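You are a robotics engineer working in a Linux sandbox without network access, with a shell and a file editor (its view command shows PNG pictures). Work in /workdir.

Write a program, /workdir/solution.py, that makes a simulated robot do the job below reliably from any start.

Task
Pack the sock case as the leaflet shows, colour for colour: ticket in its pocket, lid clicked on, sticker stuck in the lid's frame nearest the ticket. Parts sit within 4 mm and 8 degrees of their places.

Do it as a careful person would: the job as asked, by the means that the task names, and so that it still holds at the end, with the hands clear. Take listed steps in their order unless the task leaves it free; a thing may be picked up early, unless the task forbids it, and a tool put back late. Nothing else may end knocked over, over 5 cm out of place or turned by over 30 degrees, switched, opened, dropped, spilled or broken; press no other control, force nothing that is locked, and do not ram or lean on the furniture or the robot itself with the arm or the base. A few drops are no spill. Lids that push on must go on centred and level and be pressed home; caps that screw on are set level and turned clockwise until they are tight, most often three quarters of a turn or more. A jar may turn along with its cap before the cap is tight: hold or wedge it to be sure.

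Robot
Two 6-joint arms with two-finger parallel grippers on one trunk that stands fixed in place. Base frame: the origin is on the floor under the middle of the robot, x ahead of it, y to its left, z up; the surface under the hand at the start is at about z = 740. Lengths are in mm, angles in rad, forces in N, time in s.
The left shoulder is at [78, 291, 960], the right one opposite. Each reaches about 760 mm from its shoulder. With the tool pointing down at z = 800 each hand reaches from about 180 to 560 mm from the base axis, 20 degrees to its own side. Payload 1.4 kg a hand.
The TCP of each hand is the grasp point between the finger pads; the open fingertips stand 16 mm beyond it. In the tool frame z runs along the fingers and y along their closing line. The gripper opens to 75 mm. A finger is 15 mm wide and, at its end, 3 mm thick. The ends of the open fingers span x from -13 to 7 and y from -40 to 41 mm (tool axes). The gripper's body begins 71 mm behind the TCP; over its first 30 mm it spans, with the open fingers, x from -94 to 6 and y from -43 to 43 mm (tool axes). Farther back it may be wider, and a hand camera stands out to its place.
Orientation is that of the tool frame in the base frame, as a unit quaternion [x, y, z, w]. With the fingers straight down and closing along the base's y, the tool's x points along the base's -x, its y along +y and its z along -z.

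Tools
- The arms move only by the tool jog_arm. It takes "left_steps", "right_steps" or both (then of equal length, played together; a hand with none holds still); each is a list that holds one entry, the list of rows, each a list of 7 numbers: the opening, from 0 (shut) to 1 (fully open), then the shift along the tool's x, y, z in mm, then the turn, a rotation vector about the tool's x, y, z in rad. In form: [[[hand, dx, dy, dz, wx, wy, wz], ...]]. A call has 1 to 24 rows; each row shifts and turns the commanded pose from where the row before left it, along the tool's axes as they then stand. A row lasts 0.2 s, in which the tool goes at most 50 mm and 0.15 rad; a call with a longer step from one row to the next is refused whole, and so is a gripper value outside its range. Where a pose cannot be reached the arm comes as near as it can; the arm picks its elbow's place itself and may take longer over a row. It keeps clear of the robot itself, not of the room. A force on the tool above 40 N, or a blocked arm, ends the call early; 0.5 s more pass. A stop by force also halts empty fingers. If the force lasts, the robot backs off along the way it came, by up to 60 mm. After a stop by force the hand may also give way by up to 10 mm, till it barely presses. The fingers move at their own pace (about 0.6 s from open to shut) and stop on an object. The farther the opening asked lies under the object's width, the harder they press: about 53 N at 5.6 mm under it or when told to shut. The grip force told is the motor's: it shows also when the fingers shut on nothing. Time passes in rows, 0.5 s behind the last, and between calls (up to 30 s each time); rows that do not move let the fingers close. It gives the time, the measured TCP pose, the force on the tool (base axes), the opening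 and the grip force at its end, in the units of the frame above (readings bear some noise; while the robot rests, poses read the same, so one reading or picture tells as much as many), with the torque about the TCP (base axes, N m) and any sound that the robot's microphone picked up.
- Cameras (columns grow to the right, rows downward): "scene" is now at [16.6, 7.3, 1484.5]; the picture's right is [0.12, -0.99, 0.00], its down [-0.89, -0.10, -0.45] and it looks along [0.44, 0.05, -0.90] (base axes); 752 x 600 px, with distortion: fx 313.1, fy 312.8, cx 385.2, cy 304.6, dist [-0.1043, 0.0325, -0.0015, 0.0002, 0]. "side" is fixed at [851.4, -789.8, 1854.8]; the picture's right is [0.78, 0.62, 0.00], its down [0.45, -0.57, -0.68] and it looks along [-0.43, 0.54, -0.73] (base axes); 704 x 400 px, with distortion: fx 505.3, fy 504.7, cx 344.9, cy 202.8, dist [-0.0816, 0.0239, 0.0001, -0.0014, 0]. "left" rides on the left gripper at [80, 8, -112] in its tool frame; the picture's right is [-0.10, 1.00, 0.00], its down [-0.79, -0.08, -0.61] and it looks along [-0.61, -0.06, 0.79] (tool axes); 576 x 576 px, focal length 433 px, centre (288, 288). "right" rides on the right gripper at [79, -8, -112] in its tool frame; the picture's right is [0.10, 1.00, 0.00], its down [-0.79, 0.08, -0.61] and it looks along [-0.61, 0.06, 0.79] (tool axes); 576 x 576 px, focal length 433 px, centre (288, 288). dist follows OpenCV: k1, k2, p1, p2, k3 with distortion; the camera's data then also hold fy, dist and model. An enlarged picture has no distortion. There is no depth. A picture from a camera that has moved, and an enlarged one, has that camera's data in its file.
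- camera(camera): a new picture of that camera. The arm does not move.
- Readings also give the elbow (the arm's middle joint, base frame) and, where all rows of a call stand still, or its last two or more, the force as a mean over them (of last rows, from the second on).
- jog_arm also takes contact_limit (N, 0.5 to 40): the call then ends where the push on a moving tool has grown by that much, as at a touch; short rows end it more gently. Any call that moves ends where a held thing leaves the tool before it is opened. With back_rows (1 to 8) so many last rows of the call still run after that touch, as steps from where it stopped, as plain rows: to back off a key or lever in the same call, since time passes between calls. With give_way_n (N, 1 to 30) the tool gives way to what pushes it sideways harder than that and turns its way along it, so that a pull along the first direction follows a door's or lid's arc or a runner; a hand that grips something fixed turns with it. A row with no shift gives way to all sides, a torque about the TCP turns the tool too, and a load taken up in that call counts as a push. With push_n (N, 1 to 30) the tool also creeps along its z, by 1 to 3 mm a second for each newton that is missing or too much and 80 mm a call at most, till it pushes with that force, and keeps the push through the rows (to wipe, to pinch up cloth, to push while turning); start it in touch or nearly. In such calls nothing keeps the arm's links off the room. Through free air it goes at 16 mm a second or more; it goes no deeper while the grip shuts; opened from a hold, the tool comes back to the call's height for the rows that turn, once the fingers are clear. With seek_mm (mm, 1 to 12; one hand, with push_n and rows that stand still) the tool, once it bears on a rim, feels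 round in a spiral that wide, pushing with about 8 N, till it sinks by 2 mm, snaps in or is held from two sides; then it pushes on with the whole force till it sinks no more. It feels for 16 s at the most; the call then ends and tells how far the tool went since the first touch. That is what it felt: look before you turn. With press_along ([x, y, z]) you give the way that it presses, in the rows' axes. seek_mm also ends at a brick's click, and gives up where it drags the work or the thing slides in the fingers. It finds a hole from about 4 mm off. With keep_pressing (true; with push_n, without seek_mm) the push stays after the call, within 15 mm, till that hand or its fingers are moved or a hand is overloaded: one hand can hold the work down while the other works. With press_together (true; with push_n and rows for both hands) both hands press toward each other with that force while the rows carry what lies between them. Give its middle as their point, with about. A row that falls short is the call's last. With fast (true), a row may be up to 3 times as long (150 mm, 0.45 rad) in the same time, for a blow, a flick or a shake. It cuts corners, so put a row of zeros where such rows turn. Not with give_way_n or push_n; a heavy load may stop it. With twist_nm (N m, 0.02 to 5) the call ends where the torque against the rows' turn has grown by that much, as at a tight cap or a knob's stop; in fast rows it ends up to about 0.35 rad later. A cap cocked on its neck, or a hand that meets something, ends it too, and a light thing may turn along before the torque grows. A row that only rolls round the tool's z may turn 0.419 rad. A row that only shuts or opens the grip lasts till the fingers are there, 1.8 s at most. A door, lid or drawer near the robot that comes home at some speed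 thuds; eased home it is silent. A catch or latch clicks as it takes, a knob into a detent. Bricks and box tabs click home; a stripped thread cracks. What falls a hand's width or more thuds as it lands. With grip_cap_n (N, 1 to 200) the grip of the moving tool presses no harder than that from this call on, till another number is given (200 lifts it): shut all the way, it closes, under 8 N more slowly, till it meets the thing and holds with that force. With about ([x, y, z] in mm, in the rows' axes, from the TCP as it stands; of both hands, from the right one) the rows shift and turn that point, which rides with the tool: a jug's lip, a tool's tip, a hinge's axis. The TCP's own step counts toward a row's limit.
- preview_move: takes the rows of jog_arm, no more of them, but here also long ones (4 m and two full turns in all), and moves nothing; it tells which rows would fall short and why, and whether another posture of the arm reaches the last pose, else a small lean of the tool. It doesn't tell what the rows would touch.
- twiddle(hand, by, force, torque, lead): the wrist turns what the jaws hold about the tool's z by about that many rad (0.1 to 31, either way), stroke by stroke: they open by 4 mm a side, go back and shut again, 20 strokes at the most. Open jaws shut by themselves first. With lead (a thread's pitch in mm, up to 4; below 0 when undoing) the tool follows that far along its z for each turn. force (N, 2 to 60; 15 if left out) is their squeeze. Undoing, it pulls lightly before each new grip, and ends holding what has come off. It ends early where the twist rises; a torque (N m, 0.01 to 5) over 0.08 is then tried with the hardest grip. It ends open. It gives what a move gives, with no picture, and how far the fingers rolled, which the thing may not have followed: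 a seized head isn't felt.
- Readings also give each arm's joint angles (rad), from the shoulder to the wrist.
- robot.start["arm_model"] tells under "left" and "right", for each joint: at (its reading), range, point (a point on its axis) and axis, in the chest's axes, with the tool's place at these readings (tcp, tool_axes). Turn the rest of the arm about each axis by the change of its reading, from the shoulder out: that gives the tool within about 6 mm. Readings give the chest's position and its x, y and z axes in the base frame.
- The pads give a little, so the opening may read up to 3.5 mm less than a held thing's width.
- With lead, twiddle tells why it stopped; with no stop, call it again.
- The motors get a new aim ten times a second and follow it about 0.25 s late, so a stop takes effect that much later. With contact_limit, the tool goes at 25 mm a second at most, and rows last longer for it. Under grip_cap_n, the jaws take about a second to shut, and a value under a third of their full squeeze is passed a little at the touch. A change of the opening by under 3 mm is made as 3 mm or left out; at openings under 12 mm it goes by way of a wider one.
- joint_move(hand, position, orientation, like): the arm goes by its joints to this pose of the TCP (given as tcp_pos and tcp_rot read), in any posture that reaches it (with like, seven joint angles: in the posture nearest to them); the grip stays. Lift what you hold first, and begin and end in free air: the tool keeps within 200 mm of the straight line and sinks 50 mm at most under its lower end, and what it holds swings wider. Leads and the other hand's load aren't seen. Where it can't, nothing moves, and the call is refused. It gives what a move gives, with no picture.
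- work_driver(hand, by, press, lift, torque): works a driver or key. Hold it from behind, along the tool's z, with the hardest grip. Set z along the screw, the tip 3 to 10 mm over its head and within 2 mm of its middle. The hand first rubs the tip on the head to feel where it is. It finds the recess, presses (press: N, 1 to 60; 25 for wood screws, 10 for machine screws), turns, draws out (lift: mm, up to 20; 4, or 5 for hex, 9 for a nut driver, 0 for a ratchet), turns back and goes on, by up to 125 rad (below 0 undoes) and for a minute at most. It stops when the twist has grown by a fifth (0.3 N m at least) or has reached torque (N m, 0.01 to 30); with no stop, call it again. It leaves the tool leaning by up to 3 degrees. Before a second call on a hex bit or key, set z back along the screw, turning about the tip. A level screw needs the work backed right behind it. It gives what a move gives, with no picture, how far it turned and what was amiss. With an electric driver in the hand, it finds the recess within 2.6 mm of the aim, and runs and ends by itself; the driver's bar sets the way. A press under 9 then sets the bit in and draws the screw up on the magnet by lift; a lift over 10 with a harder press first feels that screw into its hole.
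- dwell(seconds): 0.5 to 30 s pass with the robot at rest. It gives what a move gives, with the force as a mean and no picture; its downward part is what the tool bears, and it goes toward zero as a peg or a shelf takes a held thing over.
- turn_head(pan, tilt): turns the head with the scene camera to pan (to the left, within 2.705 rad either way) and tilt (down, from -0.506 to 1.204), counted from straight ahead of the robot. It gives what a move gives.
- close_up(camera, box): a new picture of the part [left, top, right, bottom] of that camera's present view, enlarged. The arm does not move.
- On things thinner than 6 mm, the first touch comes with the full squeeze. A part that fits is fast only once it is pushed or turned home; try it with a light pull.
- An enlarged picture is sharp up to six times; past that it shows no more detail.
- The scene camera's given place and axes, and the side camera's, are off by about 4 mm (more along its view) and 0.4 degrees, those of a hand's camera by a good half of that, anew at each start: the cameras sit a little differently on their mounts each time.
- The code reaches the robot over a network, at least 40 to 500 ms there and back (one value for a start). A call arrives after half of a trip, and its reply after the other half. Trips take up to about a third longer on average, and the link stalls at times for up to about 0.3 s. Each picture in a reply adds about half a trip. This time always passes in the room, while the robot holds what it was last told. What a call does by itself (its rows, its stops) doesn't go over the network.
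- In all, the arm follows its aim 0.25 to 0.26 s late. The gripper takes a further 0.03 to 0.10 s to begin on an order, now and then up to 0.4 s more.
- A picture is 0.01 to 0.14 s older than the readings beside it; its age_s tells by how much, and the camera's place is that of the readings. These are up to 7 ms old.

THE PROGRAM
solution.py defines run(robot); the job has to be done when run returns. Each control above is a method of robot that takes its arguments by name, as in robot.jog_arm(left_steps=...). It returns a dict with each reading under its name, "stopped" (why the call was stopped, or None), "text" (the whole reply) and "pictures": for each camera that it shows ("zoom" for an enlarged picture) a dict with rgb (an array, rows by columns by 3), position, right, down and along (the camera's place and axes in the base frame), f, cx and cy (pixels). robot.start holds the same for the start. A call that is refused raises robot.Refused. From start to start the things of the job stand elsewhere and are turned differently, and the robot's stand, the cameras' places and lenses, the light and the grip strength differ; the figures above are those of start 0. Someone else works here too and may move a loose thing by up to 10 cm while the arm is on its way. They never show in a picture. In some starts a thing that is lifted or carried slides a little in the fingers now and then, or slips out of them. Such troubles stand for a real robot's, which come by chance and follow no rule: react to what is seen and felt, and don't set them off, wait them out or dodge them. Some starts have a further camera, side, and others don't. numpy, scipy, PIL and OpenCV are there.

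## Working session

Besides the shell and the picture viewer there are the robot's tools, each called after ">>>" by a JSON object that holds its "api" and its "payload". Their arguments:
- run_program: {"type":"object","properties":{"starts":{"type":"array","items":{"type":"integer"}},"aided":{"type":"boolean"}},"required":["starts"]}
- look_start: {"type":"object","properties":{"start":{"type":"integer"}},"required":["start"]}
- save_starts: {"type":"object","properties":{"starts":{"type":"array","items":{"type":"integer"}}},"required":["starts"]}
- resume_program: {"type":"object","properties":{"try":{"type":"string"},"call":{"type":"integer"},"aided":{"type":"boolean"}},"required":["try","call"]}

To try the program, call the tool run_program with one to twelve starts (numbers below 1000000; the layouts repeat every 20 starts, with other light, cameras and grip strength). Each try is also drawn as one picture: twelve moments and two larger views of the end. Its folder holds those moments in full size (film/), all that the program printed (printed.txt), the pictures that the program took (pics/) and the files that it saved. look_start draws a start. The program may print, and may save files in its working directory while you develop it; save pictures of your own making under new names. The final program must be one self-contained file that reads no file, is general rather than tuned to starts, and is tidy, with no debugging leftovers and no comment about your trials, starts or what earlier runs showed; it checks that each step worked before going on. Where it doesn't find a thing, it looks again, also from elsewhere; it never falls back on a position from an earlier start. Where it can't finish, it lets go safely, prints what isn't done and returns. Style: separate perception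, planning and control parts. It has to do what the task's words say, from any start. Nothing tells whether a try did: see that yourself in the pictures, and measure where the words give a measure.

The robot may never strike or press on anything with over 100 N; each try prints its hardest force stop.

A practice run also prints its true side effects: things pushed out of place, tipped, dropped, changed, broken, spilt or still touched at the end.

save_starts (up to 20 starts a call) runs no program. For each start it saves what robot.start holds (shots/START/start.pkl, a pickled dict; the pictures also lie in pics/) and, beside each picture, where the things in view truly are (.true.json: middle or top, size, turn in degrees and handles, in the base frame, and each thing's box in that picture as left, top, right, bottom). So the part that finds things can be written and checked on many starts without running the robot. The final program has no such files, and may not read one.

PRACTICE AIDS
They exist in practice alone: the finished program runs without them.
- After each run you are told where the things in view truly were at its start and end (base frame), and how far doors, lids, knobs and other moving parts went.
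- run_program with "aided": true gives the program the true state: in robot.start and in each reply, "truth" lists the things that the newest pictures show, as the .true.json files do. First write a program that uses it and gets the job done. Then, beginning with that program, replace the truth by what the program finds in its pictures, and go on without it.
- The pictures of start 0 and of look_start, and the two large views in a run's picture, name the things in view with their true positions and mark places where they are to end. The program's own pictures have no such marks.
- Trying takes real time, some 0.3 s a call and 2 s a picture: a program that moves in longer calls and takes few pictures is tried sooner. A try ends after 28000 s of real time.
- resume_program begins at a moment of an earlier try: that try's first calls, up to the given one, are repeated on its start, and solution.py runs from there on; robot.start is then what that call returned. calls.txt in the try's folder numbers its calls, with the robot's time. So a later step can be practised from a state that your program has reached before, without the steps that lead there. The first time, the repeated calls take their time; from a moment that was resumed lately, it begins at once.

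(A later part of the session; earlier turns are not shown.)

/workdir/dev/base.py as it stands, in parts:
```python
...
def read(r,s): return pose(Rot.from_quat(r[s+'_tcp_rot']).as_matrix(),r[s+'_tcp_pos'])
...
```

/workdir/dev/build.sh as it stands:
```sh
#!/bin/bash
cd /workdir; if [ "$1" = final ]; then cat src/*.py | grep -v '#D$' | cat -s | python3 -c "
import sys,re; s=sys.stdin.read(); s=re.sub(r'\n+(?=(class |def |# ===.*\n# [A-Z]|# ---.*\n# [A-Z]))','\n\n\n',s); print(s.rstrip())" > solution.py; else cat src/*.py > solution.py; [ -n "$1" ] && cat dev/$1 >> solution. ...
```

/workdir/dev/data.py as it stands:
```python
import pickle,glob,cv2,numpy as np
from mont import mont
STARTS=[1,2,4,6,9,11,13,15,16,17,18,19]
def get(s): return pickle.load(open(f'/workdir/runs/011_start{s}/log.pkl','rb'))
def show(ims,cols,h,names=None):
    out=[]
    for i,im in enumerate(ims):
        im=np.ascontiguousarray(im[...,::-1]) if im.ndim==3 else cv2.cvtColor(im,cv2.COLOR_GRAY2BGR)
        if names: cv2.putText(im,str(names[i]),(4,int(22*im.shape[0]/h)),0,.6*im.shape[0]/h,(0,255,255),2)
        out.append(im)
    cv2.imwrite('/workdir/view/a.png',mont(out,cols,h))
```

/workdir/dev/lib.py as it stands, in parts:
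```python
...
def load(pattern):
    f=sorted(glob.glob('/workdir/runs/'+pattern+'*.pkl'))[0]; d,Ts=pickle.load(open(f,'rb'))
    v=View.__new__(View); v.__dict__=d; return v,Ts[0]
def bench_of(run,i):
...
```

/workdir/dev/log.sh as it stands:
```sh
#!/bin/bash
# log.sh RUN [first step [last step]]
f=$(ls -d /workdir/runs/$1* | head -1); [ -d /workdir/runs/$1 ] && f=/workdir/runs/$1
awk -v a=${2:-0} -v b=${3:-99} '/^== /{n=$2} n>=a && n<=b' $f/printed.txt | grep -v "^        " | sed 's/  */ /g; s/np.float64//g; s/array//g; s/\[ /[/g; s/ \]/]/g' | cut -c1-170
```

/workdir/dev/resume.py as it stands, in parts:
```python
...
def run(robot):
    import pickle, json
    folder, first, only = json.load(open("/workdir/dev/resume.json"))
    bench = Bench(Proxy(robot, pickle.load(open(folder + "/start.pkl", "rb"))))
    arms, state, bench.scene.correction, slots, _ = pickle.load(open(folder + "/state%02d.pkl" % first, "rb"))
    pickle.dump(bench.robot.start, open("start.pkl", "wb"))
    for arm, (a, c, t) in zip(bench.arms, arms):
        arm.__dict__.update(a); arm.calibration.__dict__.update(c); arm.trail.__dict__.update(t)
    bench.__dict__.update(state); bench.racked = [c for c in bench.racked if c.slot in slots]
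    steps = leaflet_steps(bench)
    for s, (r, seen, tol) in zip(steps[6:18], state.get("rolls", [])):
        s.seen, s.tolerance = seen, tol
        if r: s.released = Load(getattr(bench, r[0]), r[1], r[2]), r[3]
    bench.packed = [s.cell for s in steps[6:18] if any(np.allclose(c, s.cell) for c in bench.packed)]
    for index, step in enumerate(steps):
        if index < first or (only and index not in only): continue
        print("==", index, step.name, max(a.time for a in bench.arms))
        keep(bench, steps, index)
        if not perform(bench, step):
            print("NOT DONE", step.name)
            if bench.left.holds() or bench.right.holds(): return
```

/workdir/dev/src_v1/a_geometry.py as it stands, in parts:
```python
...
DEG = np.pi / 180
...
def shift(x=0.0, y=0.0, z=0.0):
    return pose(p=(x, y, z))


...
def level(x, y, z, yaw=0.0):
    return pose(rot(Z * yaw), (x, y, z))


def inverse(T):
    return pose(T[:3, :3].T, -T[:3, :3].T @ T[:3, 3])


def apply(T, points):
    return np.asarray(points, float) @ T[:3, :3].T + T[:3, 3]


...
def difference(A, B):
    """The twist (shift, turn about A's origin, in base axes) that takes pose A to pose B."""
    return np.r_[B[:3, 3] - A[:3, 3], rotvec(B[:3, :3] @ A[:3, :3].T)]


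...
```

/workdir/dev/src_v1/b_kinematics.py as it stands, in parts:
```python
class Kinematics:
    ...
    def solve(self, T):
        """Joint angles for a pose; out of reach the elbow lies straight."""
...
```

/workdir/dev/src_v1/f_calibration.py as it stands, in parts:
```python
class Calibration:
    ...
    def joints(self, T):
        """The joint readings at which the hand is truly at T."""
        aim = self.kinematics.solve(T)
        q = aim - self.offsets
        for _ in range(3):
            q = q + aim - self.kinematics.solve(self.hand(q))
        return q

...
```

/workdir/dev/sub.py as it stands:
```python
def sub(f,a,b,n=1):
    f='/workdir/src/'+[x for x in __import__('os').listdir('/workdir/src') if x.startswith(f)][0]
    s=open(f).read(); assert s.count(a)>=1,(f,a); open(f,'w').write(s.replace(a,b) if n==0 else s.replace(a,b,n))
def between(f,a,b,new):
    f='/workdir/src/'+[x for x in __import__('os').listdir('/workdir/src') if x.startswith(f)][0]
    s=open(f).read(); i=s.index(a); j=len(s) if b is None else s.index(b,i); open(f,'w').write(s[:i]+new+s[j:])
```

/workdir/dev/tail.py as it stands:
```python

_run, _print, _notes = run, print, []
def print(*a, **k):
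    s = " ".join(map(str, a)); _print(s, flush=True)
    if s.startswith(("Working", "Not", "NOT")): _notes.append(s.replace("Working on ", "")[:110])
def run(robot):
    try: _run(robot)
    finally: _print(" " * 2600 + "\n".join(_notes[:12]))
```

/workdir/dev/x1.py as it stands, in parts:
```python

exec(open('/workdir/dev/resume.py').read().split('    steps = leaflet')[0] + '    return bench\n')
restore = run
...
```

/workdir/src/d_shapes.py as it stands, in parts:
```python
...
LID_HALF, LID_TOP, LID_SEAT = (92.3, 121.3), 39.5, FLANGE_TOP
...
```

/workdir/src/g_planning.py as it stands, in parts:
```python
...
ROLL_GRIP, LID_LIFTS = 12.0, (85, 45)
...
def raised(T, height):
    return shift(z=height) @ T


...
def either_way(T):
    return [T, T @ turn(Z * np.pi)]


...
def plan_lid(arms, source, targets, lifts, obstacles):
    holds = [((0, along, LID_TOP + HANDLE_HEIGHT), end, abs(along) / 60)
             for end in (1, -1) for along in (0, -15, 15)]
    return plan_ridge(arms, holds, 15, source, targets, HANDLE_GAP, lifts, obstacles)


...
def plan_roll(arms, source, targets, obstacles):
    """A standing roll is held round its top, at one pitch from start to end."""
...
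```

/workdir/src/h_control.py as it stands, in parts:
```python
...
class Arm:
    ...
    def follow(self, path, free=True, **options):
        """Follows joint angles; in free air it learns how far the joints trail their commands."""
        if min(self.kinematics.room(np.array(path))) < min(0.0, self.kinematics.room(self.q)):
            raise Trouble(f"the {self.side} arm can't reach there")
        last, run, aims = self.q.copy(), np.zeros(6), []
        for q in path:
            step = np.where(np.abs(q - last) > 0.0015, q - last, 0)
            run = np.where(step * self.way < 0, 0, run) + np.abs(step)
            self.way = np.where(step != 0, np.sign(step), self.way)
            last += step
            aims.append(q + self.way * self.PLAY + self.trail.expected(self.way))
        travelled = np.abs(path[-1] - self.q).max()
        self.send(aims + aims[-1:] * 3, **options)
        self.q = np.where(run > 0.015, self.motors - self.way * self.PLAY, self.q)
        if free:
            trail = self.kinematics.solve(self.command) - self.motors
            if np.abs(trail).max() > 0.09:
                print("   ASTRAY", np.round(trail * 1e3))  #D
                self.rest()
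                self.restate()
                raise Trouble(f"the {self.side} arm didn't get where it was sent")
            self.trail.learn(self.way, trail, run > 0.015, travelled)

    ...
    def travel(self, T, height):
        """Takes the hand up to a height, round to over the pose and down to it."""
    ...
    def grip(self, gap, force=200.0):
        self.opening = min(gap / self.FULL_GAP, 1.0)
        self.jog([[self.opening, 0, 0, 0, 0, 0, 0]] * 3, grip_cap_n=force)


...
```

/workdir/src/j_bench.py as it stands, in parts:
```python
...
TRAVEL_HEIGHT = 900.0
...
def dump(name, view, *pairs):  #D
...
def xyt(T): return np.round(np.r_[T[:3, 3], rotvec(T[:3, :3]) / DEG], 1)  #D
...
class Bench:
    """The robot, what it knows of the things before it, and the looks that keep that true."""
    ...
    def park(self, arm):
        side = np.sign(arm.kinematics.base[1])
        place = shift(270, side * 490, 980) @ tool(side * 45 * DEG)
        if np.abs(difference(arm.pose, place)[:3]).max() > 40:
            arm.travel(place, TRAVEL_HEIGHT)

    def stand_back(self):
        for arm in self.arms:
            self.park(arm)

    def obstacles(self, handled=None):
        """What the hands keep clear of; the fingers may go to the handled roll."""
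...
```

```bash
cd /workdir/dev; cat > t9.py <<'E'
from lib import *
for run in ('024_start4','024_start0'):
  for i in range(1,21):
    try: b=bench_of(run,i)
    except Exception as e: continue
    print(i,*[(np.round(a.trail.x[:,0]*1e3),np.round(a.trail.x[:,1]*1e3)) for a in b.arms])
E
python3 t9.py | sed 's/array//g; s/\.//g; s/  */ /g'; grep -h -B3 -A3 ASTRAY /workdir/runs/02[2-4]*/printed.txt | cut -c1-150
```

```text
1 (([ 1, -5, 3, -5, 1, 1]), ([ 6, 22, 14, 12, 11, 12])) (([ 1, 7, -7, 0, -3, -1]), ([ 6, 22, 15, 13, 12, 12]))
2 (([ 1, -5, 3, -5, 1, 1]), ([ 6, 22, 14, 12, 11, 12])) (([ 2, 1, 0, 4, 0, -2]), ([ 7, 24, 13, 14, 10, 12]))
3 (([ 1, -5, 3, -5, 1, 1]), ([ 6, 22, 14, 12, 11, 12])) (([ -4, 10, -11, 1, -0, -6]), ([ 7, 25, 13, 14, 10, 12]))
4 (([ 1, -5, 3, -5, 1, 1]), ([ 6, 22, 14, 12, 11, 12])) (([-2, 9, -1, -6, 3, 3]), ([ 7, 27, 8, 13, 10, 12]))
5 (([ 1, -5, 3, -5, 1, 1]), ([ 6, 22, 14, 12, 11, 12])) (([-6, 9, 0, 3, -2, -4]), ([ 7, 27, 8, 13, 10, 12]))
6 (([ 1, -5, 3, -5, 1, 1]), ([ 6, 22, 14, 12, 11, 12])) (([-3, 11, 3, -8, 5, -3]), ([ 6, 27, 8, 13, 10, 12]))
7 (([ 2, 3, -1, -10, -2, -4]), ([ 7, 22, 15, 14, 11, 10])) (([-3, 11, 3, -8, 5, -3]), ([ 6, 27, 8, 13, 10, 12]))
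8 (([ 1, 13, -12, -6, 10, 4]), ([ 7, 25, 15, 14, 10, 9])) (([-3, 11, 3, -8, 5, -3]), ([ 6, 27, 8, 13, 10, 12]))
9 (([-0, 0, 0, -7, 2, -1]), ([ 7, 26, 14, 14, 9, 9])) (([-3, 11, 3, -8, 5, -3]), ([ 6, 27, 8, 13, 10, 12]))
10 (([-3, 8, -2, -6, 7, 2]), ([ 7, 26, 14, 14, 10, 9])) (([-3, 11, 3, -8, 5, -3]), ([ 6, 27, 8, 13, 10, 12]))
11 (([-5, 1, 3, -9, -4, -6]), ([ 7, 26, 14, 13, 10, 9])) (([-3, 11, 3, -8, 5, -3]), ([ 6, 27, 8, 13, 10, 12]))
12 (([-3, 2, -1, -7, 6, -0]), ([ 7, 26, 14, 13, 10, 9])) (([-3, 11, 3, -8, 5, -3]), ([ 6, 27, 8, 13, 10, 12]))
13 (([-3, 5, -0, -7, 7, -5]), ([ 6, 27, 13, 13, 9, 9])) (([-3, 11, 3, -8, 5, -3]), ([ 6, 27, 8, 13, 10, 12]))
14 (([ 4, -4, 7, -10, 2, 0]), ([ 6, 25, 13, 13, 9, 9])) (([-3, 11, 3, -8, 5, -3]), ([ 6, 27, 8, 13, 10, 12]))
15 (([-0, -0, 4, -5, -2, 3]), ([ 6, 25, 13, 13, 9, 9])) (([-3, 11, 3, -8, 5, -3]), ([ 6, 27, 8, 13, 10, 12]))
16 (([-1, 1, -1, -5, 6, -4]), ([ 6, 25, 13, 13, 9, 9])) (([-3, 11, 3, -8, 5, -3]), ([ 6, 27, 8, 13, 10, 12]))
17 (([ 5, -1, 2, -7, 8, 10]), ([ 6, 25, 13, 13, 9, 9])) (([-3, 11, 3, -8, 5, -3]), ([ 6, 27, 8, 13, 10, 12]))
18 (([-3, 4, -6, 0, 3, 2]), ([ 7, 25, 13, 13, 9, 9])) (([-3, 11, 3, -8, 5, -3]), ([ 6, 27, 8, 13, 10, 12]))
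19 (([-3, 4, -6, 0, 3, 2]), ([ 7, 25, 13, 13, 9, 9])) (([-3, 11, 3, -8, 5, -3]), ([ 6, 27, 8, 13, 10, 12]))
20 (([-3, 4, -6, 0, 3, 2]), ([ 7, 25, 13, 13, 9, 9])) (([-20, 6, 16, -12, 2, -22]), ([ 7, 26, 9, 14, 10, 11]))
1 (([-1, 4, -1, -4, 3, 10]), ([ 5, 22, 14, 13, 12, 11])) (([ 1, -1, -1, -1, -1, 23]), ([ 5, 22, 14, 12, 12, 11]))
2 (([-1, 4, -1, -4, 3, 10]), ([ 5, 22, 14, 13, 12, 11])) (([ -0, -1, 5, -24, -6, 0]), ([ 5, 22, 12, 14, 11, 10]))
3 (([-1, 4, -1, -4, 3, 10]), ([ 5, 22, 14, 13, 12, 11])) (([-4, -1, 2, -4, 1, -3]), ([ 5, 22, 13, 11, 11, 10]))
4 (([-1, 4, -1, -4, 3, 10]), ([ 5, 22, 14, 13, 12, 11])) (([-3, 5, 2, -1, 0, -3]), ([ 5, 22, 13, 12, 12, 10]))
5 (([-1, 4, -1, -4, 3, 10]), ([ 5, 22, 14, 13, 12, 11])) (([-1, 4, 1, -8, 2, -1]), ([ 5, 22, 13, 11, 12, 11]))
6 (([-1, 4, -1, -4, 3, 10]), ([ 5, 22, 14, 13, 12, 11])) (([ -6, 11, -5, -10, -0, -7]), ([ 5, 22, 13, 11, 11, 11]))
7 (([ 1, 8, -3, 3, 2, 2]), ([ 5, 24, 12, 10, 12, 9])) (([ -6, 11, -5, -10, -0, -7]), ([ 5, 22, 13, 11, 11, 11]))
8 (([ 4, 8, -4, 3, 3, 5]), ([ 5, 24, 12, 10, 11, 10])) (([ -6, 11, -5, -10, -0, -7]), ([ 5, 22, 13, 11, 11, 11]))
9 (([ 2, 7, -3, 2, 1, 6]), ([ 5, 24, 12, 11, 11, 9])) (([ -6, 11, -5, -10, -0, -7]), ([ 5, 22, 13, 11, 11, 11]))
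10 (([ 1, 9, -6, 6, -3, 1]), ([ 5, 25, 11, 12, 11, 9])) (([ -6, 11, -5, -10, -0, -7]), ([ 5, 22, 13, 11, 11, 11]))
11 (([ 3, 4, -3, 2, -3, 4]), ([ 5, 25, 11, 12, 11, 9])) (([ -6, 11, -5, -10, -0, -7]), ([ 5, 22, 13, 11, 11, 11]))
12 (([3, 3, 1, 0, 0, 3]), ([ 5, 25, 11, 12, 11, 9])) (([ -6, 11, -5, -10, -0, -7]), ([ 5, 22, 13, 11, 11, 11]))
13 (([ 3, 7, -9, 6, -2, 4]), ([ 5, 25, 11, 12, 11, 9])) (([ -6, 11, -5, -10, -0, -7]), ([ 5, 22, 13, 11, 11, 11]))
14 (([ 3, 3, -4, 11, -6, -1]), ([ 5, 25, 11, 12, 11, 9])) (([ -6, 11, -5, -10, -0, -7]), ([ 5, 22, 13, 11, 11, 11]))
15 (([ 8, 4, -4, 4, -0, 2]), ([ 6, 25, 11, 13, 12, 9])) (([ -6, 11, -5, -10, -0, -7]), ([ 5, 22, 13, 11, 11, 11]))
16 (([ 7, 4, -2, 4, -2, 4]), ([ 5, 25, 11, 13, 12, 9])) (([ -6, 11, -5, -10, -0, -7]), ([ 5, 22, 13, 11, 11, 11]))
  rolls [('blue', 279, 514), ('black', 362, 265), ('teal', 202, 315), ('yellow', 374, 430), ('yellow', 468, 430), ('red', 374, 514), ('black', 519, 26
  plan teal roll left 0.95 pitch 15
   sight teal roll 0.44 47 [ 3.6  4.1 -5.7 -0.   0.3  0.1]
   ASTRAY [ -15.   73.   80. -136.   22.  -25.]
Working on a teal roll in its cell: the left arm didn't get where it was sent
  find case [440.1  88.2 749.    0.    0.   -4.7] 0.91
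  rolls [('blue', 279, 514), ('black', 362, 265), ('teal', 202, 315), ('yellow', 374, 430), ('yellow', 468, 430), ('red', 374, 514), ('black', 519, 26
  plan teal roll left 0.95 pitch 15
   sight teal roll 0.39 41 [ 0.6  4.2 -0.4  0.1  0.1  0. ]
     settle 4 [-0.1 -1.9 14.6 -0.2  0.2  0. ]
   ASTRAY [ -28.  134.  107. -172.   24.  -31.]
Working on a teal roll in its cell: the left arm didn't get where it was sent
   ASTRAY [ 695.  142. -766.  440.   43. -109.]
Working on a teal roll in its cell: the left arm didn't get where it was sent
   ASTRAY [ 699.  142. -765.  437.   42. -108.]
Working on a teal roll in its cell: the left arm didn't get where it was sent
   ASTRAY [ 700.  143. -765.  437.   42. -107.]
Working on a teal roll in its cell: the left arm didn't get where it was sent
Not done: a teal roll in its cell; a red roll in its cell; a yellow roll in its cell; a red roll in its cell; a yellow roll in its cell; a black roll 
== 10 a red roll in its cell 1464.8
   ASTRAY [ 702.  141. -765.  437.   42. -109.]
Working on a red roll in its cell: the left arm didn't get where it was sent
   ASTRAY [ 702.  142. -766.  437.   42. -109.]
Working on a red roll in its cell: the left arm didn't get where it was sent
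   ASTRAY [ 703.  141. -766.  434.   42. -108.]
Working on a red roll in its cell: the left arm didn't get where it was sent
   ASTRAY [ 703.  142. -767.  433.   42. -107.]
Working on a red roll in its cell: the left arm didn't get where it was sent
   ASTRAY [ 703.  143. -767.  433.   42. -107.]
Working on a red roll in its cell: the left arm didn't get where it was sent
   ASTRAY [ 703.  143. -767.  433.   42. -107.]
Working on a red roll in its cell: the left arm didn't get where it was sent
Not done: a red roll in its cell; a yellow roll in its cell; a red roll in its cell; a yellow roll in its cell; a black roll in its cell; a black roll
== 11 a yellow roll in its cell 1474.2
   ASTRAY [ 703.  143. -767.  433.   42. -107.]
Working on a yellow roll in its cell: the left arm didn't get where it was sent
   ASTRAY [ 703.  143. -767.  433.   42. -107.]
Working on a yellow roll in its cell: the left arm didn't get where it was sent
   ASTRAY [ 703.  143. -767.  433.   42. -107.]
Working on a yellow roll in its cell: the left arm didn't get where it was sent
   ASTRAY [ 703.  143. -767.  433.   42. -107.]
Working on a yellow roll in its cell: the left arm didn't get where it was sent
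   ASTRAY [ 704.  143. -767.  433.   42. -107.]
Working on a yellow roll in its cell: the left arm didn't get where it was sent
   ASTRAY [ 704.  143. -767.  433.   42. -107.]
Working on a yellow roll in its cell: the left arm didn't get where it was sent
Not done: a yellow roll in its cell; a red roll in its cell; a yellow roll in its cell; a black roll in its cell; a black roll in its cell; a blue rol
== 12 a red roll in its cell 1483.7
   ASTRAY [ 704.  143. -767.  433.   42. -108.]
Working on a red roll in its cell: the left arm didn't get where it was sent
   ASTRAY [ 704.  143. -767.  433.   42. -108.]
Working on a red roll in its cell: the left arm didn't get where it was sent
   ASTRAY [ 704.  143. -767.  433.   42. -108.]
Working on a red roll in its cell: the left arm didn't get where it was sent
   ASTRAY [ 705.  143. -768.  433.   42. -108.]
Working on a red roll in its cell: the left arm didn't get where it was sent
   ASTRAY [ 705.  143. -768.  433.   42. -108.]
Working on a red roll in its cell: the left arm didn't get where it was sent
   ASTRAY [ 705.  143. -768.  433.   42. -108.]
Working on a red roll in its cell: the left arm didn't get where it was sent
Not done: a red roll in its cell; a yellow roll in its cell; a black roll in its cell; a black roll in its cell; a blue roll in its cell; a blue roll 
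== 13 a yellow roll in its cell 1492.9
   ASTRAY [ 705.  143. -768.  433.   42. -108.]
Working on a yellow roll in its cell: the left arm didn't get where it was sent
   ASTRAY [ 705.  143. -768.  433.   42. -108.]
Working on a yellow roll in its cell: the left arm didn't get where it was sent
   ASTRAY [ 705.  143. -768.  433.   42. -108.]
Working on a yellow roll in its cell: the left arm didn't get where it was sent
   ASTRAY [ 705.  143. -768.  433.   42. -107.]
Working on a yellow roll in its cell: the left arm didn't get where it was sent
   ASTRAY [ 705.  143. -768.  433.   42. -107.]
Working on a yellow roll in its cell: the left arm didn't get where it was sent
   ASTRAY [ 705.  143. -768.  433.   42. -107.]
Working on a yellow roll in its cell: the left arm didn't get where it was sent
Not done: a yellow roll in its cell; a black roll in its cell; a black roll in its cell; a blue roll in its cell; a blue roll in its cell; all rolls i
== 14 a black roll in its cell 1502.2
   ASTRAY [ 705.  142. -766.  432.   42. -108.]
Working on a black roll in its cell: the left arm didn't get where it was sent
   ASTRAY [ 705.  142. -766.  432.   42. -108.]
Working on a black roll in its cell: the left arm didn't get where it was sent
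   ASTRAY [ 705.  142. -766.  432.   42. -108.]
Working on a black roll in its cell: the left arm didn't get where it was sent
   ASTRAY [ 705.  142. -766.  432.   42. -108.]
Working on a black roll in its cell: the left arm didn't get where it was sent
   ASTRAY [ 705.  142. -766.  432.   42. -108.]
Working on a black roll in its cell: the left arm didn't get where it was sent
   ASTRAY [ 705.  142. -766.  432.   42. -108.]
Working on a black roll in its cell: the left arm didn't get where it was sent
Not done: a black roll in its cell; a black roll in its cell; a blue roll in its cell; a blue roll in its cell; all rolls in the middle of their cells
== 15 a black roll in its cell 1511.5
   ASTRAY [ 705.  143. -766.  432.   42. -107.]
Working on a black roll in its cell: the left arm didn't get where it was sent
   ASTRAY [ 705.  143. -766.  432.   42. -107.]
Working on a black roll in its cell: the left arm didn't get where it was sent
   ASTRAY [ 705.  143. -766.  432.   42. -107.]
Working on a black roll in its cell: the left arm didn't get where it was sent
   ASTRAY [ 705.  143. -766.  432.   42. -107.]
Working on a black roll in its cell: the left arm didn't get where it was sent
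   ASTRAY [ 705.  143. -766.  432.   42. -107.]
Working on a black roll in its cell: the left arm didn't get where it was sent
   ASTRAY [ 705.  143. -766.  432.   42. -107.]
Working on a black roll in its cell: the left arm didn't get where it was sent
Not done: a black roll in its cell; a blue roll in its cell; a blue roll in its cell; all rolls in the middle of their cells; the ticket in its place;
== 16 a blue roll in its cell 1520.8
   ASTRAY [ 705.  143. -766.  432.   42. -107.]
Working on a blue roll in its cell: the left arm didn't get where it was sent
   ASTRAY [ 706.  143. -766.  432.   42. -107.]
Working on a blue roll in its cell: the left arm didn't get where it was sent
   ASTRAY [ 706.  143. -766.  432.   42. -107.]
Working on a blue roll in its cell: the left arm didn't get where it was sent
   ASTRAY [ 706.  143. -766.  432.   42. -107.]
Working on a blue roll in its cell: the left arm didn't get where it was sent
   ASTRAY [ 706.  143. -766.  432.   42. -107.]
Working on a blue roll in its cell: the left arm didn't get where it was sent
   ASTRAY [ 706.  143. -766.  432.   42. -107.]
Working on a blue roll in its cell: the left arm didn't get where it was sent
Not done: a blue roll in its cell; a blue roll in its cell; all rolls in the middle of their cells; the ticket in its place; the lid clicked on; the s
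== 17 a blue roll in its cell 1530.0
   ASTRAY [ 706.  143. -766.  432.   42. -107.]
Working on a blue roll in its cell: the left arm didn't get where it was sent
   ASTRAY [ 706.  143. -766.  432.   42. -107.]
Working on a blue roll in its cell: the left arm didn't get where it was sent
   ASTRAY [ 706.  143. -766.  432.   42. -107.]
Working on a blue roll in its cell: the left arm didn't get where it was sent
   ASTRAY [ 705.  145. -767.  431.   42. -107.]
Working on a blue roll in its cell: the left arm didn't get where it was sent
   ASTRAY [ 705.  145. -767.  431.   42. -107.]
Working on a blue roll in its cell: the left arm didn't get where it was sent
   ASTRAY [ 706.  145. -767.  431.   42. -109.]
Working on a blue roll in its cell: the left arm didn't get where it was sent
Not done: a blue roll in its cell; all rolls in the middle of their cells; the ticket in its place; the lid clicked on; the sticker stuck in its frame
== 18 all rolls in the middle of their cells 1539.5
   ASTRAY [ 706.  143. -766.  430.   42. -109.]
Working on all rolls in the middle of their cells: the left arm didn't get where it was sent
   ASTRAY [ 706.  145. -767.  431.   42. -108.]
Working on all rolls in the middle of their cells: the left arm didn't get where it was sent
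   ASTRAY [ 706.  145. -767.  431.   42. -108.]
Working on all rolls in the middle of their cells: the left arm didn't get where it was sent
   ASTRAY [ 704.  145. -768.  431.   42. -108.]
Working on all rolls in the middle of their cells: the left arm didn't get where it was sent
   ASTRAY [ 704.  145. -768.  431.   42. -108.]
Working on all rolls in the middle of their cells: the left arm didn't get where it was sent
   ASTRAY [ 704.  145. -768.  431.   42. -109.]
Working on all rolls in the middle of their cells: the left arm didn't get where it was sent
Not done: all rolls in the middle of their cells; the ticket in its place; the lid clicked on; the sticker stuck in its frame
== 19 the ticket in its place 1548.8
   ASTRAY [ 706.  143. -766.  430.   42. -108.]
Working on the ticket in its place: the left arm didn't get where it was sent
   ASTRAY [ 706.  145. -768.  431.   42. -108.]
Working on the ticket in its place: the left arm didn't get where it was sent
   ASTRAY [ 705.  143. -766.  430.   42. -108.]
Working on the ticket in its place: the left arm didn't get where it was sent
   ASTRAY [ 704.  143. -766.  429.   42. -108.]
Working on the ticket in its place: the left arm didn't get where it was sent
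   ASTRAY [ 704.  143. -766.  429.   42. -108.]
Working on the ticket in its place: the left arm didn't get where it was sent
   ASTRAY [ 704.  143. -766.  429.   42. -108.]
Working on the ticket in its place: the left arm didn't get where it was sent
Not done: the ticket in its place; the lid clicked on; the sticker stuck in its frame
== 20 the lid clicked on 1558.0
   ASTRAY [ 704.  143. -766.  429.   42. -108.]
Working on the lid clicked on: the left arm didn't get where it was sent
   ASTRAY [ 704.  143. -766.  429.   42. -108.]
Working on the lid clicked on: the left arm didn't get where it was sent
   ASTRAY [ 704.  144. -766.  429.   42. -108.]
Working on the lid clicked on: the left arm didn't get where it was sent
   ASTRAY [ 704.  144. -766.  429.   42. -108.]
Working on the lid clicked on: the left arm didn't get where it was sent
   ASTRAY [ 704.  144. -766.  429.   42. -108.]
Working on the lid clicked on: the left arm didn't get where it was sent
   ASTRAY [ 704.  144. -766.  429.   42. -108.]
Working on the lid clicked on: the left arm didn't get where it was sent
Not done: the lid clicked on; the sticker stuck in its frame
== 21 the sticker stuck in its frame 1567.3
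   ASTRAY [ 704.  144. -766.  429.   42. -108.]
Working on the sticker stuck in its frame: the left arm didn't get where it was sent
   ASTRAY [ 704.  144. -766.  429.   42. -108.]
Working on the sticker stuck in its frame: the left arm didn't get where it was sent
   ASTRAY [ 707.  144. -767.  429.   42. -108.]
Working on the sticker stuck in its frame: the left arm didn't get where it was sent
   ASTRAY [ 707.  144. -767.  429.   42. -108.]
Working on the sticker stuck in its frame: the left arm didn't get where it was sent
   ASTRAY [ 707.  144. -767.  429.   42. -108.]
Working on the sticker stuck in its frame: the left arm didn't get where it was sent
   ASTRAY [ 707.  144. -767.  429.   42. -108.]
Working on the sticker stuck in its frame: the left arm didn't get where it was sent
Not done: the sticker stuck in its frame
                                                                                                                                                      
--
     settle 0 [ 0.1 -0.2 -0.  -0.1 -0.1 -0.1]
   gap 1.3 [-0.4  0.6  0.2 -0.1 -0.1 -0.3]
     settle 4 [ 3.7 -0.9 -2.4  0.2 -2.1 -0.5]
   ASTRAY [-49. -67.  95. -67. -52. -52.]
Working on the things found and within reach: the right arm didn't get where it was sent
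  find case [ 408.9 -105.9  749.     0.     0.     0. ] 0.92
  find rack [ 241.3 -406.1  749.     0.     0.     0.9] 0.59
--
     settle 2 [-0.   0.5 -1.3  0.1  0.4  0. ]
     settle 4 [-0.9 -0.3  0.  -0.2  0.4  0.1]
   gap 15.6 [-0.9 -1.8 -1.1  0.7 -0.2 -0.1]
   ASTRAY [   3. -111.  243. -126.    5.   14.]
Working on the lid clicked on: the right arm didn't get where it was sent
Working on the lid clicked on: the right arm can't reach there
Working on the lid clicked on: the right arm can't reach there
```

```bash
cd /workdir; cat > dev/prep.py <<'E'
"""prep.py RUN:STEP[:only,only] ...   builds a resume solution; prints the call to resume at"""
import sys,glob,json,pickle,os,re,shutil
cfg=[]
for spec in sys.argv[1:]:
    p=spec.split(':'); d=glob.glob('/workdir/runs/'+p[0]+('' if '_' in p[0] else '*'))[0]; i=int(p[1]); only=[int(x) for x in p[2].split(',')] if len(p)>2 else []
    t=pickle.load(open(d+'/state%02d.pkl'%i,'rb'))[-1]
    L=[l.split() for l in open(d+'/calls.txt').read().split('\n') if re.match(r'\d+ [\d.]+ s',l)]
    k=max(j for j,l in enumerate(L) if float(l[1])<=t+0.06)
    print(d,i,t,'call',L[k][0],[' '.join(l) for l in L[k:k+3]]); cfg.append([d,i,only,t])
json.dump(cfg,open('/workdir/dev/resume.json','w'))
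os.system('/workdir/dev/build.sh resume.py')
E
python3 - <<'E'
import re
s=open('/workdir/dev/resume.py').read()
s=s.replace('''folder, first, only = json.load(open("/workdir/dev/resume.json"))''','''folder, first, only, _ = min(json.load(open("/workdir/dev/resume.json")), key=lambda c: abs(c[3] - robot.start.get("time_s", c[3])))
    print("resumed", folder, first, robot.start.get("time_s"))''')
open('/workdir/dev/resume.py','w').write(s)
E
cd dev; python3 - <<'E'
from sub import *
sub('h_','''print("   ASTRAY", np.round(trail * 1e3))  #D''','''print("   ASTRAY", np.round(trail * 1e3), xyt(self.command), self.text.replace("\\n", " | "))  #D''')
E
cd ..; dev/log.sh 024_start11 | grep "^==" | head -12; python3 dev/prep.py 024_start11:9:9 024_start4:20
```

```text
== 0 the things found and within reach 0.0
== 1 the long divider in its place 155.7
== 2 the long divider in its place 541.5
== 3 the short divider in its place 617.7
== 4 the short divider in its place 690.9
== 5 the short divider in its place 913.6
== 6 a teal roll in its cell 1240.0
== 7 a white roll in its cell 1291.1
== 8 a white roll in its cell 1339.2
== 9 a teal roll in its cell 1418.4
== 10 a red roll in its cell 1464.8
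== 11 a yellow roll in its cell 1474.2
/workdir/runs/024_start11 9 1418.4 call 708 ['708 1418.4 s jog_arm', '709 1418.5 s close_up', '710 1418.9 s close_up']
/workdir/runs/024_start4 20 1852.0 call 809 ['809 1852.0 s jog_arm', '810 1852.4 s close_up', '811 1853.2 s close_up']
```

```bash
cd /workdir; cat > dev/e19.py <<'E'

def bench_of(robot, run, i):
    import pickle
    folder='/workdir/runs/'+run
    b=Bench(robot)
    arms,state,b.scene.correction,slots,_=pickle.load(open(folder+'/state%02d.pkl'%i,'rb'))
    for arm,(a,c,t) in zip(b.arms,arms):
        arm.calibration.__dict__.update(c); arm.mount=a['mount']
    b.__dict__.update(state); b.racked=[c for c in b.racked if c.slot in slots]
    return b
def short(t): return " | ".join(l for l in t.split("\n") if not l.startswith(("chest","head","stops so","right_" if SIDE=="left" else "left_")))
def run(robot):
    global SIDE
    if robot.start["left_tcp_pos"][0] == X11:
        SIDE="left"
        b=bench_of(robot,'024_start11',9); b.stand_back()
        roll=min(b.loose,key=lambda r:np.linalg.norm(r.T[:2,3]-(202,315)))
        move=plan_roll(b.arms,roll.T[:3,3],[apply(b.case,(58,-87,37))],b.obstacles(roll)); arm=move.arm
        print(xyt(move.pick),move.merit,arm.calibration.joints(move.pick))
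        arm.grip(68); arm.travel(raised(move.pick,50),TRAVEL_HEIGHT); print(short(arm.text))
        tw=difference(arm.command,raised(arm.command,-5)); ax=arm.command[:3,:3].T
        print(robot.preview_move(left_steps=[[[arm.opening,*(ax@tw[:3]).tolist(),0,0,0]]*12])["text"])
        for h in (30,22,10,0):
            try: arm.move(raised(move.pick,h),step=10)
            except Trouble as t: print(t)
            print(h,xyt(inverse(raised(move.pick,h))@arm.pose),short(arm.text))
        try: b.park(arm)
        except Trouble as t: print(t)
        print(short(arm.text))
    else:
        SIDE="right"
        b=bench_of(robot,'024_start4',20); b.stand_back()
        b.lid=level(463.2,-272.1,749,-0.4*DEG)
        m=plan_lid(b.arms[::-1],b.lid,either_way(b.case@shift(z=LID_SEAT)),LID_LIFTS,b.obstacles()); arm=m.arm
        for step in (20,8):
          for h in (45,55,60):
            try:
                arm.travel(raised(m.pick,95),TRAVEL_HEIGHT)
                arm.move(raised(m.place,h),step=step)
            except Trouble as t: print(t)
            print(step,h,"aim",arm.calibration.joints(raised(m.place,h)),"cmd",arm.kinematics.solve(arm.command),"motors",arm.motors,arm.angles)
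E
python3 - <<'E' >> dev/e19.py
import pickle
print("X11 =",pickle.load(open('/workdir/runs/024_start11/start.pkl','rb'))["left_tcp_pos"][0])
E
sed -i 's/== X11:/- X11 < 0.5 and X11 - robot.start["left_tcp_pos"][0] < 0.5:/' dev/e19.py; dev/build.sh e19.py
```

```text
(no output)
```

>>> {"api": "run_program", "payload": {"starts": [11,4]}}

```text
start 11: the program crashed; ended at 11 s after 3 calls; force stops 0; side effects: none; picture: runs/025_start11/film.png
truly, at the start (base frame, mm): long divider middle [296.0, -210.0, 774.0], turned -90.0 degrees; long divider middle [271.0, -210.0, 774.0], turned -90.0 degrees; short divider middle [246.0, -210.0, 774.0], turned -90.0 degrees; short divider middle [221.0, -210.0, 774.0], turned -90.0 degrees; short divider middle [196.0, -210.0, 774.0], turned -90.0 degrees; teal rolled face cloth middle [193.0, 313.0, 782.0], turned 155.0 degrees; white rolled face cloth middle [253.0, 195.0, 782.0], turned -2.0 degrees; white rolled face cloth middle [469.0, 528.0, 782.0], turned 94.0 degrees; teal rolled face cloth middle [270.0, 428.0, 782.0], turned 51.0 degrees; red sock roll middle [365.0, 346.0, 782.0], turned 98.0 degrees; yellow sock roll middle [460.0, 428.0, 782.0], turned 145.0 degrees; red sock roll middle [365.0, 510.0, 782.0], turned -168.0 degrees; yellow sock roll middle [365.0, 428.0, 782.0], turned -121.0 degrees; black sock roll middle [512.0, 262.0, 782.0], turned -163.0 degrees; black sock roll middle [352.0, 262.0, 782.0], turned -33.0 degrees; blue sock roll middle [482.0, 340.0, 782.0], turned -53.0 degrees
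truly, at the end (base frame, mm): long divider middle [296.0, -210.0, 774.0], turned -90.0 degrees; long divider middle [271.0, -210.0, 774.0], turned -90.0 degrees; short divider middle [246.0, -210.0, 774.0], turned -90.0 degrees; short divider middle [221.0, -210.0, 774.0], turned -90.0 degrees; short divider middle [196.0, -210.0, 774.0], turned -90.0 degrees; teal rolled face cloth middle [193.0, 313.0, 782.0], turned 155.0 degrees; white rolled face cloth middle [253.0, 195.0, 782.0], turned -2.0 degrees; white rolled face cloth middle [469.0, 528.0, 782.0], turned 94.0 degrees; teal rolled face cloth middle [270.0, 428.0, 782.0], turned 51.0 degrees; red sock roll middle [365.0, 346.0, 782.0], turned 98.0 degrees; yellow sock roll middle [460.0, 428.0, 782.0], turned 145.0 degrees; red sock roll middle [365.0, 510.0, 782.0], turned -168.0 degrees; yellow sock roll middle [365.0, 428.0, 782.0], turned -121.0 degrees; black sock roll middle [512.0, 262.0, 782.0], turned -163.0 degrees; black sock roll middle [352.0, 262.0, 782.0], turned -33.0 degrees; blue sock roll middle [482.0, 340.0, 782.0], turned -53.0 degrees
                                                                                                                                                                                                                                                                                                                                                                                                                                                                                                                                                                                                                                                                                                                                                                                                                                                                                                                                                                                                                                                                                                                                                                                                                                                                                                          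                                                                                                                                                                                                                                                                                                                                                                                                                                                                                                                                                                                                                                                                                                                                                                               
Traceback (most recent call last):
  File "solution.py", line 2044, in run
    try: _run(robot)
         ~~~~^^^^^^^
  File "solution.py", line 2012, in run
    roll=min(b.loose,key=lambda r:np.linalg.norm(r.T[:2,3]-(202,315)))
ValueError: min() iterable argument is empty

start 4: the program ran to its end; ended at 93 s after 19 calls; force stops 0; side effects: none; picture: runs/025_start4/film.png
truly, at the start (base frame, mm): long divider middle [346.0, -260.0, 774.0], turned -90.0 degrees; long divider middle [321.0, -260.0, 774.0], turned -90.0 degrees; short divider middle [296.0, -260.0, 774.0], turned -90.0 degrees; short divider middle [271.0, -260.0, 774.0], turned -90.0 degrees; short divider middle [246.0, -260.0, 774.0], turned -90.0 degrees; pink ticket middle [221.0, -260.0, 786.0], turned -90.0 degrees; teal rolled face cloth middle [341.0, 275.0, 782.0], turned -176.0 degrees; white rolled face cloth middle [463.0, 470.0, 782.0], turned 145.0 degrees; white rolled face cloth middle [535.0, 458.0, 782.0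], turned -4.0 degrees; teal rolled face cloth middle [284.0, 364.0, 782.0], turned -159.0 degrees; red sock roll middle [415.0, 296.0, 782.0], turned 98.0 degrees; yellow sock roll middle [256.0, 278.0, 782.0], turned -78.0 degrees; red sock roll middle [362.0, 462.0, 782.0], turned 52.0 degrees; yellow sock roll middle [429.0, 368.0, 782.0], turned -179.0 degrees; black sock roll middle [510.0, 214.0, 782.0], turned -74.0 degrees; black sock roll middle [284.0, 163.0, 782.0], turned 60.0 degrees
truly, at the end (base frame, mm): long divider middle [346.0, -260.0, 774.0], turned -90.0 degrees; long divider middle [321.0, -260.0, 774.0], turned -90.0 degrees; short divider middle [296.0, -260.0, 774.0], turned -90.0 degrees; short divider middle [271.0, -260.0, 774.0], turned -90.0 degrees; short divider middle [246.0, -260.0, 774.0], turned -90.0 degrees; pink ticket middle [221.0, -260.0, 786.0], turned -90.0 degrees; teal rolled face cloth middle [341.0, 275.0, 782.0], turned -176.0 degrees; white rolled face cloth middle [463.0, 470.0, 782.0], turned 145.0 degrees; white rolled face cloth middle [535.0, 458.0, 782.0], turned -4.0 degrees; teal rolled face cloth middle [284.0, 364.0, 782.0], turned -159.0 degrees; red sock roll middle [415.0, 296.0, 782.0], turned 98.0 degrees; yellow sock roll middle [256.0, 278.0, 782.0], turned -78.0 degrees; red sock roll middle [362.0, 462.0, 782.0], turned 52.0 degrees; yellow sock roll middle [429.0, 368.0, 782.0], turned -179.0 degrees; black sock roll middle [510.0, 214.0, 782.0], turned -74.0 degrees; black sock roll middle [284.0, 163.0, 782.0], turned 60.0 degrees
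```

```bash
cd /workdir; head -c 2500 runs/025_start4/printed.txt; sed -i 's/        roll=min(b.loose.*/        roll=Roll("teal",level(202,315,782)); b.loose=[roll]+[Roll("x",level(x,y,782)) for x,y in ((279,514),(362,265),(374,430),(468,430),(374,514),(519,265),(374,348),(490,342))]/' dev/e19.py; dev/build.sh e19.py
```

```text
20 45 aim [ 0.69  1.    0.66  1.25 -0.26 -0.92] cmd [ 0.7   1.02  0.64  1.26 -0.25 -0.9 ] motors [ 0.69  0.99  0.65  1.25 -0.26 -0.91] [0.693, 0.995, 0.0, 0.653, 1.251, 1.311, -0.913]
20 55 aim [ 0.69  1.01  0.58  1.3  -0.26 -0.92] cmd [ 0.7   1.04  0.57  1.32 -0.24 -0.9 ] motors [ 0.69  1.03  0.55  1.32 -0.25 -0.91] [0.691, 1.028, 0.0, 0.552, 1.316, 1.318, -0.913]
20 60 aim [ 0.69  1.03  0.54  1.33 -0.26 -0.92] cmd [ 0.69  1.05  0.53  1.35 -0.25 -0.91] motors [ 0.69  1.02  0.55  1.34 -0.26 -0.92] [0.691, 1.021, 0.0, 0.548, 1.333, 1.314, -0.918]
8 45 aim [ 0.69  1.    0.66  1.25 -0.26 -0.92] cmd [ 0.69  1.01  0.65  1.26 -0.25 -0.9 ] motors [ 0.69  0.98  0.68  1.24 -0.26 -0.92] [0.688, 0.988, 0.0, 0.668, 1.243, 1.314, -0.915]
8 55 aim [ 0.69  1.01  0.58  1.3  -0.26 -0.92] cmd [ 0.7   1.03  0.58  1.31 -0.24 -0.9 ] motors [ 0.69  1.02  0.57  1.32 -0.26 -0.92] [0.686, 1.018, 0.0, 0.569, 1.318, 1.316, -0.918]
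8 60 aim [ 0.69  1.03  0.54  1.33 -0.26 -0.92] cmd [ 0.7   1.04  0.53  1.34 -0.24 -0.9 ] motors [ 0.69  1.01  0.57  1.33 -0.26 -0.92] [0.689, 1.011, 0.0, 0.562, 1.328, 1.314, -0.918]
                                                                                                                                                                                                                                                                                                                                                                                                                                                                                                                                                                                                                                                                                                                                                                                                                                                                                                                                                                                                                                                                                                                                                                                                                                                                                                                                                                                                                                                       
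```

>>> {"api": "run_program", "payload": {"starts": [11]}}

```text
start 11: the program ran to its end; ended at 27 s after 14 calls; force stops 0; side effects: none; picture: runs/026_start11/film.png
truly, at the start (base frame, mm): long divider middle [296.0, -210.0, 774.0], turned -90.0 degrees; long divider middle [271.0, -210.0, 774.0], turned -90.0 degrees; short divider middle [246.0, -210.0, 774.0], turned -90.0 degrees; short divider middle [221.0, -210.0, 774.0], turned -90.0 degrees; short divider middle [196.0, -210.0, 774.0], turned -90.0 degrees; teal rolled face cloth middle [193.0, 313.0, 782.0], turned 155.0 degrees; white rolled face cloth middle [253.0, 195.0, 782.0], turned -2.0 degrees; white rolled face cloth middle [469.0, 528.0, 782.0], turned 94.0 degrees; teal rolled face cloth middle [270.0, 428.0, 782.0], turned 51.0 degrees; red sock roll middle [365.0, 346.0, 782.0], turned 98.0 degrees; yellow sock roll middle [460.0, 428.0, 782.0], turned 145.0 degrees; red sock roll middle [365.0, 510.0, 782.0], turned -168.0 degrees; yellow sock roll middle [365.0, 428.0, 782.0], turned -121.0 degrees; black sock roll middle [512.0, 262.0, 782.0], turned -163.0 degrees; black sock roll middle [352.0, 262.0, 782.0], turned -33.0 degrees; blue sock roll middle [482.0, 340.0, 782.0], turned -53.0 degrees
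truly, at the end (base frame, mm): long divider middle [296.0, -210.0, 774.0], turned -90.0 degrees; long divider middle [271.0, -210.0, 774.0], turned -90.0 degrees; short divider middle [246.0, -210.0, 774.0], turned -90.0 degrees; short divider middle [221.0, -210.0, 774.0], turned -90.0 degrees; short divider middle [196.0, -210.0, 774.0], turned -90.0 degrees; teal rolled face cloth middle [193.0, 313.0, 782.0], turned 155.0 degrees; white rolled face cloth middle [253.0, 195.0, 782.0], turned -2.0 degrees; white rolled face cloth middle [469.0, 528.0, 782.0], turned 94.0 degrees; teal rolled face cloth middle [270.0, 428.0, 782.0], turned 51.0 degrees; red sock roll middle [365.0, 346.0, 782.0], turned 98.0 degrees; yellow sock roll middle [460.0, 428.0, 782.0], turned 145.0 degrees; red sock roll middle [365.0, 510.0, 782.0], turned -168.0 degrees; yellow sock roll middle [365.0, 428.0, 782.0], turned -121.0 degrees; black sock roll middle [512.0, 262.0, 782.0], turned -163.0 degrees; black sock roll middle [352.0, 262.0, 782.0], turned -33.0 degrees; blue sock roll middle [482.0, 340.0, 782.0], turned -53.0 degrees
```

```bash
cd /workdir; grep -v "^      " runs/026_start11/printed.txt | cut -c1-900 | head -30
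```

```text
[ 203.9  315.   811.9   -0.  -165.    -0. ] 0.9511175712634561 [ 0.07  0.19  2.46  0.73 -0.01  0.07]
time_s: 16.9 | left_tcp_pos: [198.6, 317.1, 858.5] | left_tcp_rot: [0.01, 0.993, -0.001, -0.119] | left_ft_force: [0.2, -0.5, 2.8] | left_mean force: [0.02, 0.47, 1.94] | left_torque: [-0.05, 0.05, 0.02] | left_finger_gap: 68.0 | left_finger_force: 0.0 | left_joint angles: [-0.073, 0.037, 0.0, 2.372, 0.969, 1.588, -0.091] | left_elbow: [89.9, 302.1, 1223.9] | left joints allow a turn about the tool's z of: [0.524, -0.698]
every row is in reach
30 [  4.8   2.8 -13.8  -0.3   0.    0.6] time_s: 17.7 | left_tcp_pos: [197.5, 316.2, 853.6] | left_tcp_rot: [0.009, 0.993, -0.003, -0.118] | left_ft_force: [-0.4, 0.6, 3.0] | left_torque: [0.02, 0.05, -0.07] | left_finger_gap: 68.0 | left_finger_force: 0.1 | left_joint angles: [-0.072, 0.045, 0.0, 2.388, 0.946, 1.585, -0.089] | left_elbow: [92.0, 302.0, 1224.1] | left hand out of reach, approached as far as the arm can: row 1 (row 1: the arm would meet the robot's body; short by 5.0 mm and 0.017 rad) | left joints allow a turn about the tool's z of: [0.524, -0.698]
   ASTRAY [ -16.  116.   71. -159.   24.  -50.] [ 192.5  307.3  816.8    1.5 -165.2    1.8] time_s: 18.5 | left_tcp_pos: [198.9, 316.2, 852.8] | left_tcp_rot: [0.009, 0.993, -0.002, -0.115] | left_ft_force: [0.6, 0.4, 2.0] | left_torque: [0.02, 0.07, -0.05] | left_finger_gap: 68.0 | left_finger_force: 0.1 | left_joint angles: [-0.072, 0.045, 0.0, 2.388, 0.937, 1.585, -0.089] | left_elbow: [92.0, 302.0, 1224.1] | left hand out of reach, approached as far as the arm can: row 1 (row 1: the arm would meet the robot's body; short by 5.0 mm and 0.017 rad) | right_tcp_pos: [267.2, -500.0, 984.0] | right_tcp_rot: [0.393, 0.919, -0.012, 0.015] | right_ft_force: [3.6,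 -2.3, 2.1] | right_torque: [0.04, 0.08, -0.05] | right_finger_gap: 75.0 | right_finger_force: 0.1 | right_joint angles: [-0.768, 0.194, 0.0, 1.59, 1.321, 1.581, 0.042] | right_elbow: [110.9, -349.1, 1218.9] | left joints allow a turn
the left arm didn't get where it was sent
22 [  5.4   2.7 -21.   -0.3  -0.3   0.6] time_s: 19.2 | left_tcp_pos: [199.0, 316.6, 853.0] | left_tcp_rot: [0.009, 0.993, -0.001, -0.114] | left_ft_force: [0.3, -0.9, 0.1] | left_torque: [-0.01, 0.03, 0.01] | left_finger_gap: 68.0 | left_finger_force: 0.1 | left_joint angles: [-0.073, 0.045, 0.0, 2.388, 0.939, 1.587, -0.089] | left_elbow: [92.0, 302.0, 1224.1]
   ASTRAY [ -18.  146.   81. -196.   24.  -46.] [ 191.6  307.3  805.2    1.5 -165.2    1.8] time_s: 20.0 | left_tcp_pos: [198.9, 316.2, 848.7] | left_tcp_rot: [0.006, 0.993, -0.002, -0.114] | left_ft_force: [0.4, 0.2, 2.3] | left_torque: [0.0, 0.02, -0.06] | left_finger_gap: 68.0 | left_finger_force: 0.0 | left_joint angles: [-0.072, 0.056, 0.0, 2.396, 0.918, 1.585, -0.084] | left_elbow: [95.0, 302.1, 1224.0] | left hand out of reach, approached as far as the arm can: row 1 (row 1: the arm would meet the robot's body; short by 15.0 mm and 0.035 rad) | right_tcp_pos: [267.0, -499.9, 983.8] | right_tcp_rot: [0.394, 0.919, -0.012, 0.015] | right_ft_force: [4.3, -2.9, 2.9] | right_torque: [0.06, 0.06, -0.02] | right_finger_gap: 75.0 | right_finger_force: 0.1 | right_joint angles: [-0.768, 0.194, 0.0, 1.592, 1.321, 1.581, 0.042] | right_elbow: [110.9, -349.1, 1218.9] | left joints allow a tur
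the left arm didn't get where it was sent
10 [  6.5   2.5 -28.6  -0.4  -0.6   0.3] time_s: 20.8 | left_tcp_pos: [199.8, 316.5, 848.5] | left_tcp_rot: [0.006, 0.994, -0.001, -0.112] | left_ft_force: [-0.5, 0.5, 0.2] | left_torque: [0.0, -0.01, 0.01] | left_finger_gap: 68.0 | left_finger_force: 0.0 | left_joint angles: [-0.073, 0.056, 0.0, 2.396, 0.915, 1.587, -0.084] | left_elbow: [94.1, 302.2, 1224.0]
   ASTRAY [ -17.  174.   89. -226.   25.  -42.] [ 190.9  307.2  795.5    1.5 -165.2    1.8] time_s: 21.6 | left_tcp_pos: [200.0, 316.1, 845.3] | left_tcp_rot: [0.005, 0.994, -0.001, -0.111] | left_ft_force: [-0.2, 0.4, 1.7] | left_torque: [0.03, 0.04, -0.06] | left_finger_gap: 68.0 | left_finger_force: 0.1 | left_joint angles: [-0.072, 0.063, 0.0, 2.402, 0.901, 1.585, -0.079] | left_elbow: [95.9, 302.8, 1223.2] | left hand out of reach, approached as far as the arm can: row 1 (row 1: the arm would meet the robot's body; short by 18.0 mm and 0.035 rad) | right_tcp_pos: [266.9, -499.8, 983.8] | right_tcp_rot: [0.394, 0.919, -0.012, 0.015] | right_ft_force: [3.8, -3.2, 2.3] | right_torque: [0.0, 0.04, -0.08] | right_finger_gap: 75.0 | right_finger_force: 0.0 | right_joint angles: [-0.768, 0.194, 0.0, 1.592, 1.321, 1.581, 0.042] | right_elbow: [110.9, -349.1, 1218.9] | left joints allow a tu
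the left arm didn't get where it was sent
0 [  7.6   2.2 -35.3  -0.4  -0.9  -0. ] time_s: 22.3 | left_tcp_pos: [200.8, 316.1, 845.3] | left_tcp_rot: [0.004, 0.994, 0.0, -0.11] | left_ft_force: [1.5, 0.8, 0.3] | left_torque: [-0.01, 0.0, 0.02] | left_finger_gap: 68.0 | left_finger_force: 0.1 | left_joint angles: [-0.073, 0.061, 0.0, 2.402, 0.897, 1.587, -0.079] | left_elbow: [96.0, 303.2, 1224.0]
time_s: 26.9 | left_tcp_pos: [272.3, 493.5, 964.3] | left_tcp_rot: [-0.389, 0.921, -0.008, 0.007] | left_ft_force: [-3.7, -2.6, -2.7] | left_mean force: [-3.79, -4.18, -2.51] | left_torque: [0.07, -0.03, -0.03] | left_finger_gap: 68.0 | left_finger_force: 0.0 | left_joint angles: [-0.757, 0.218, 0.0, 1.642, 1.272, 1.55, 0.042] | left_elbow: [116.1, 352.8, 1218.0] | left joints allow a turn about the tool's z of: [2.094, -2.094]
```

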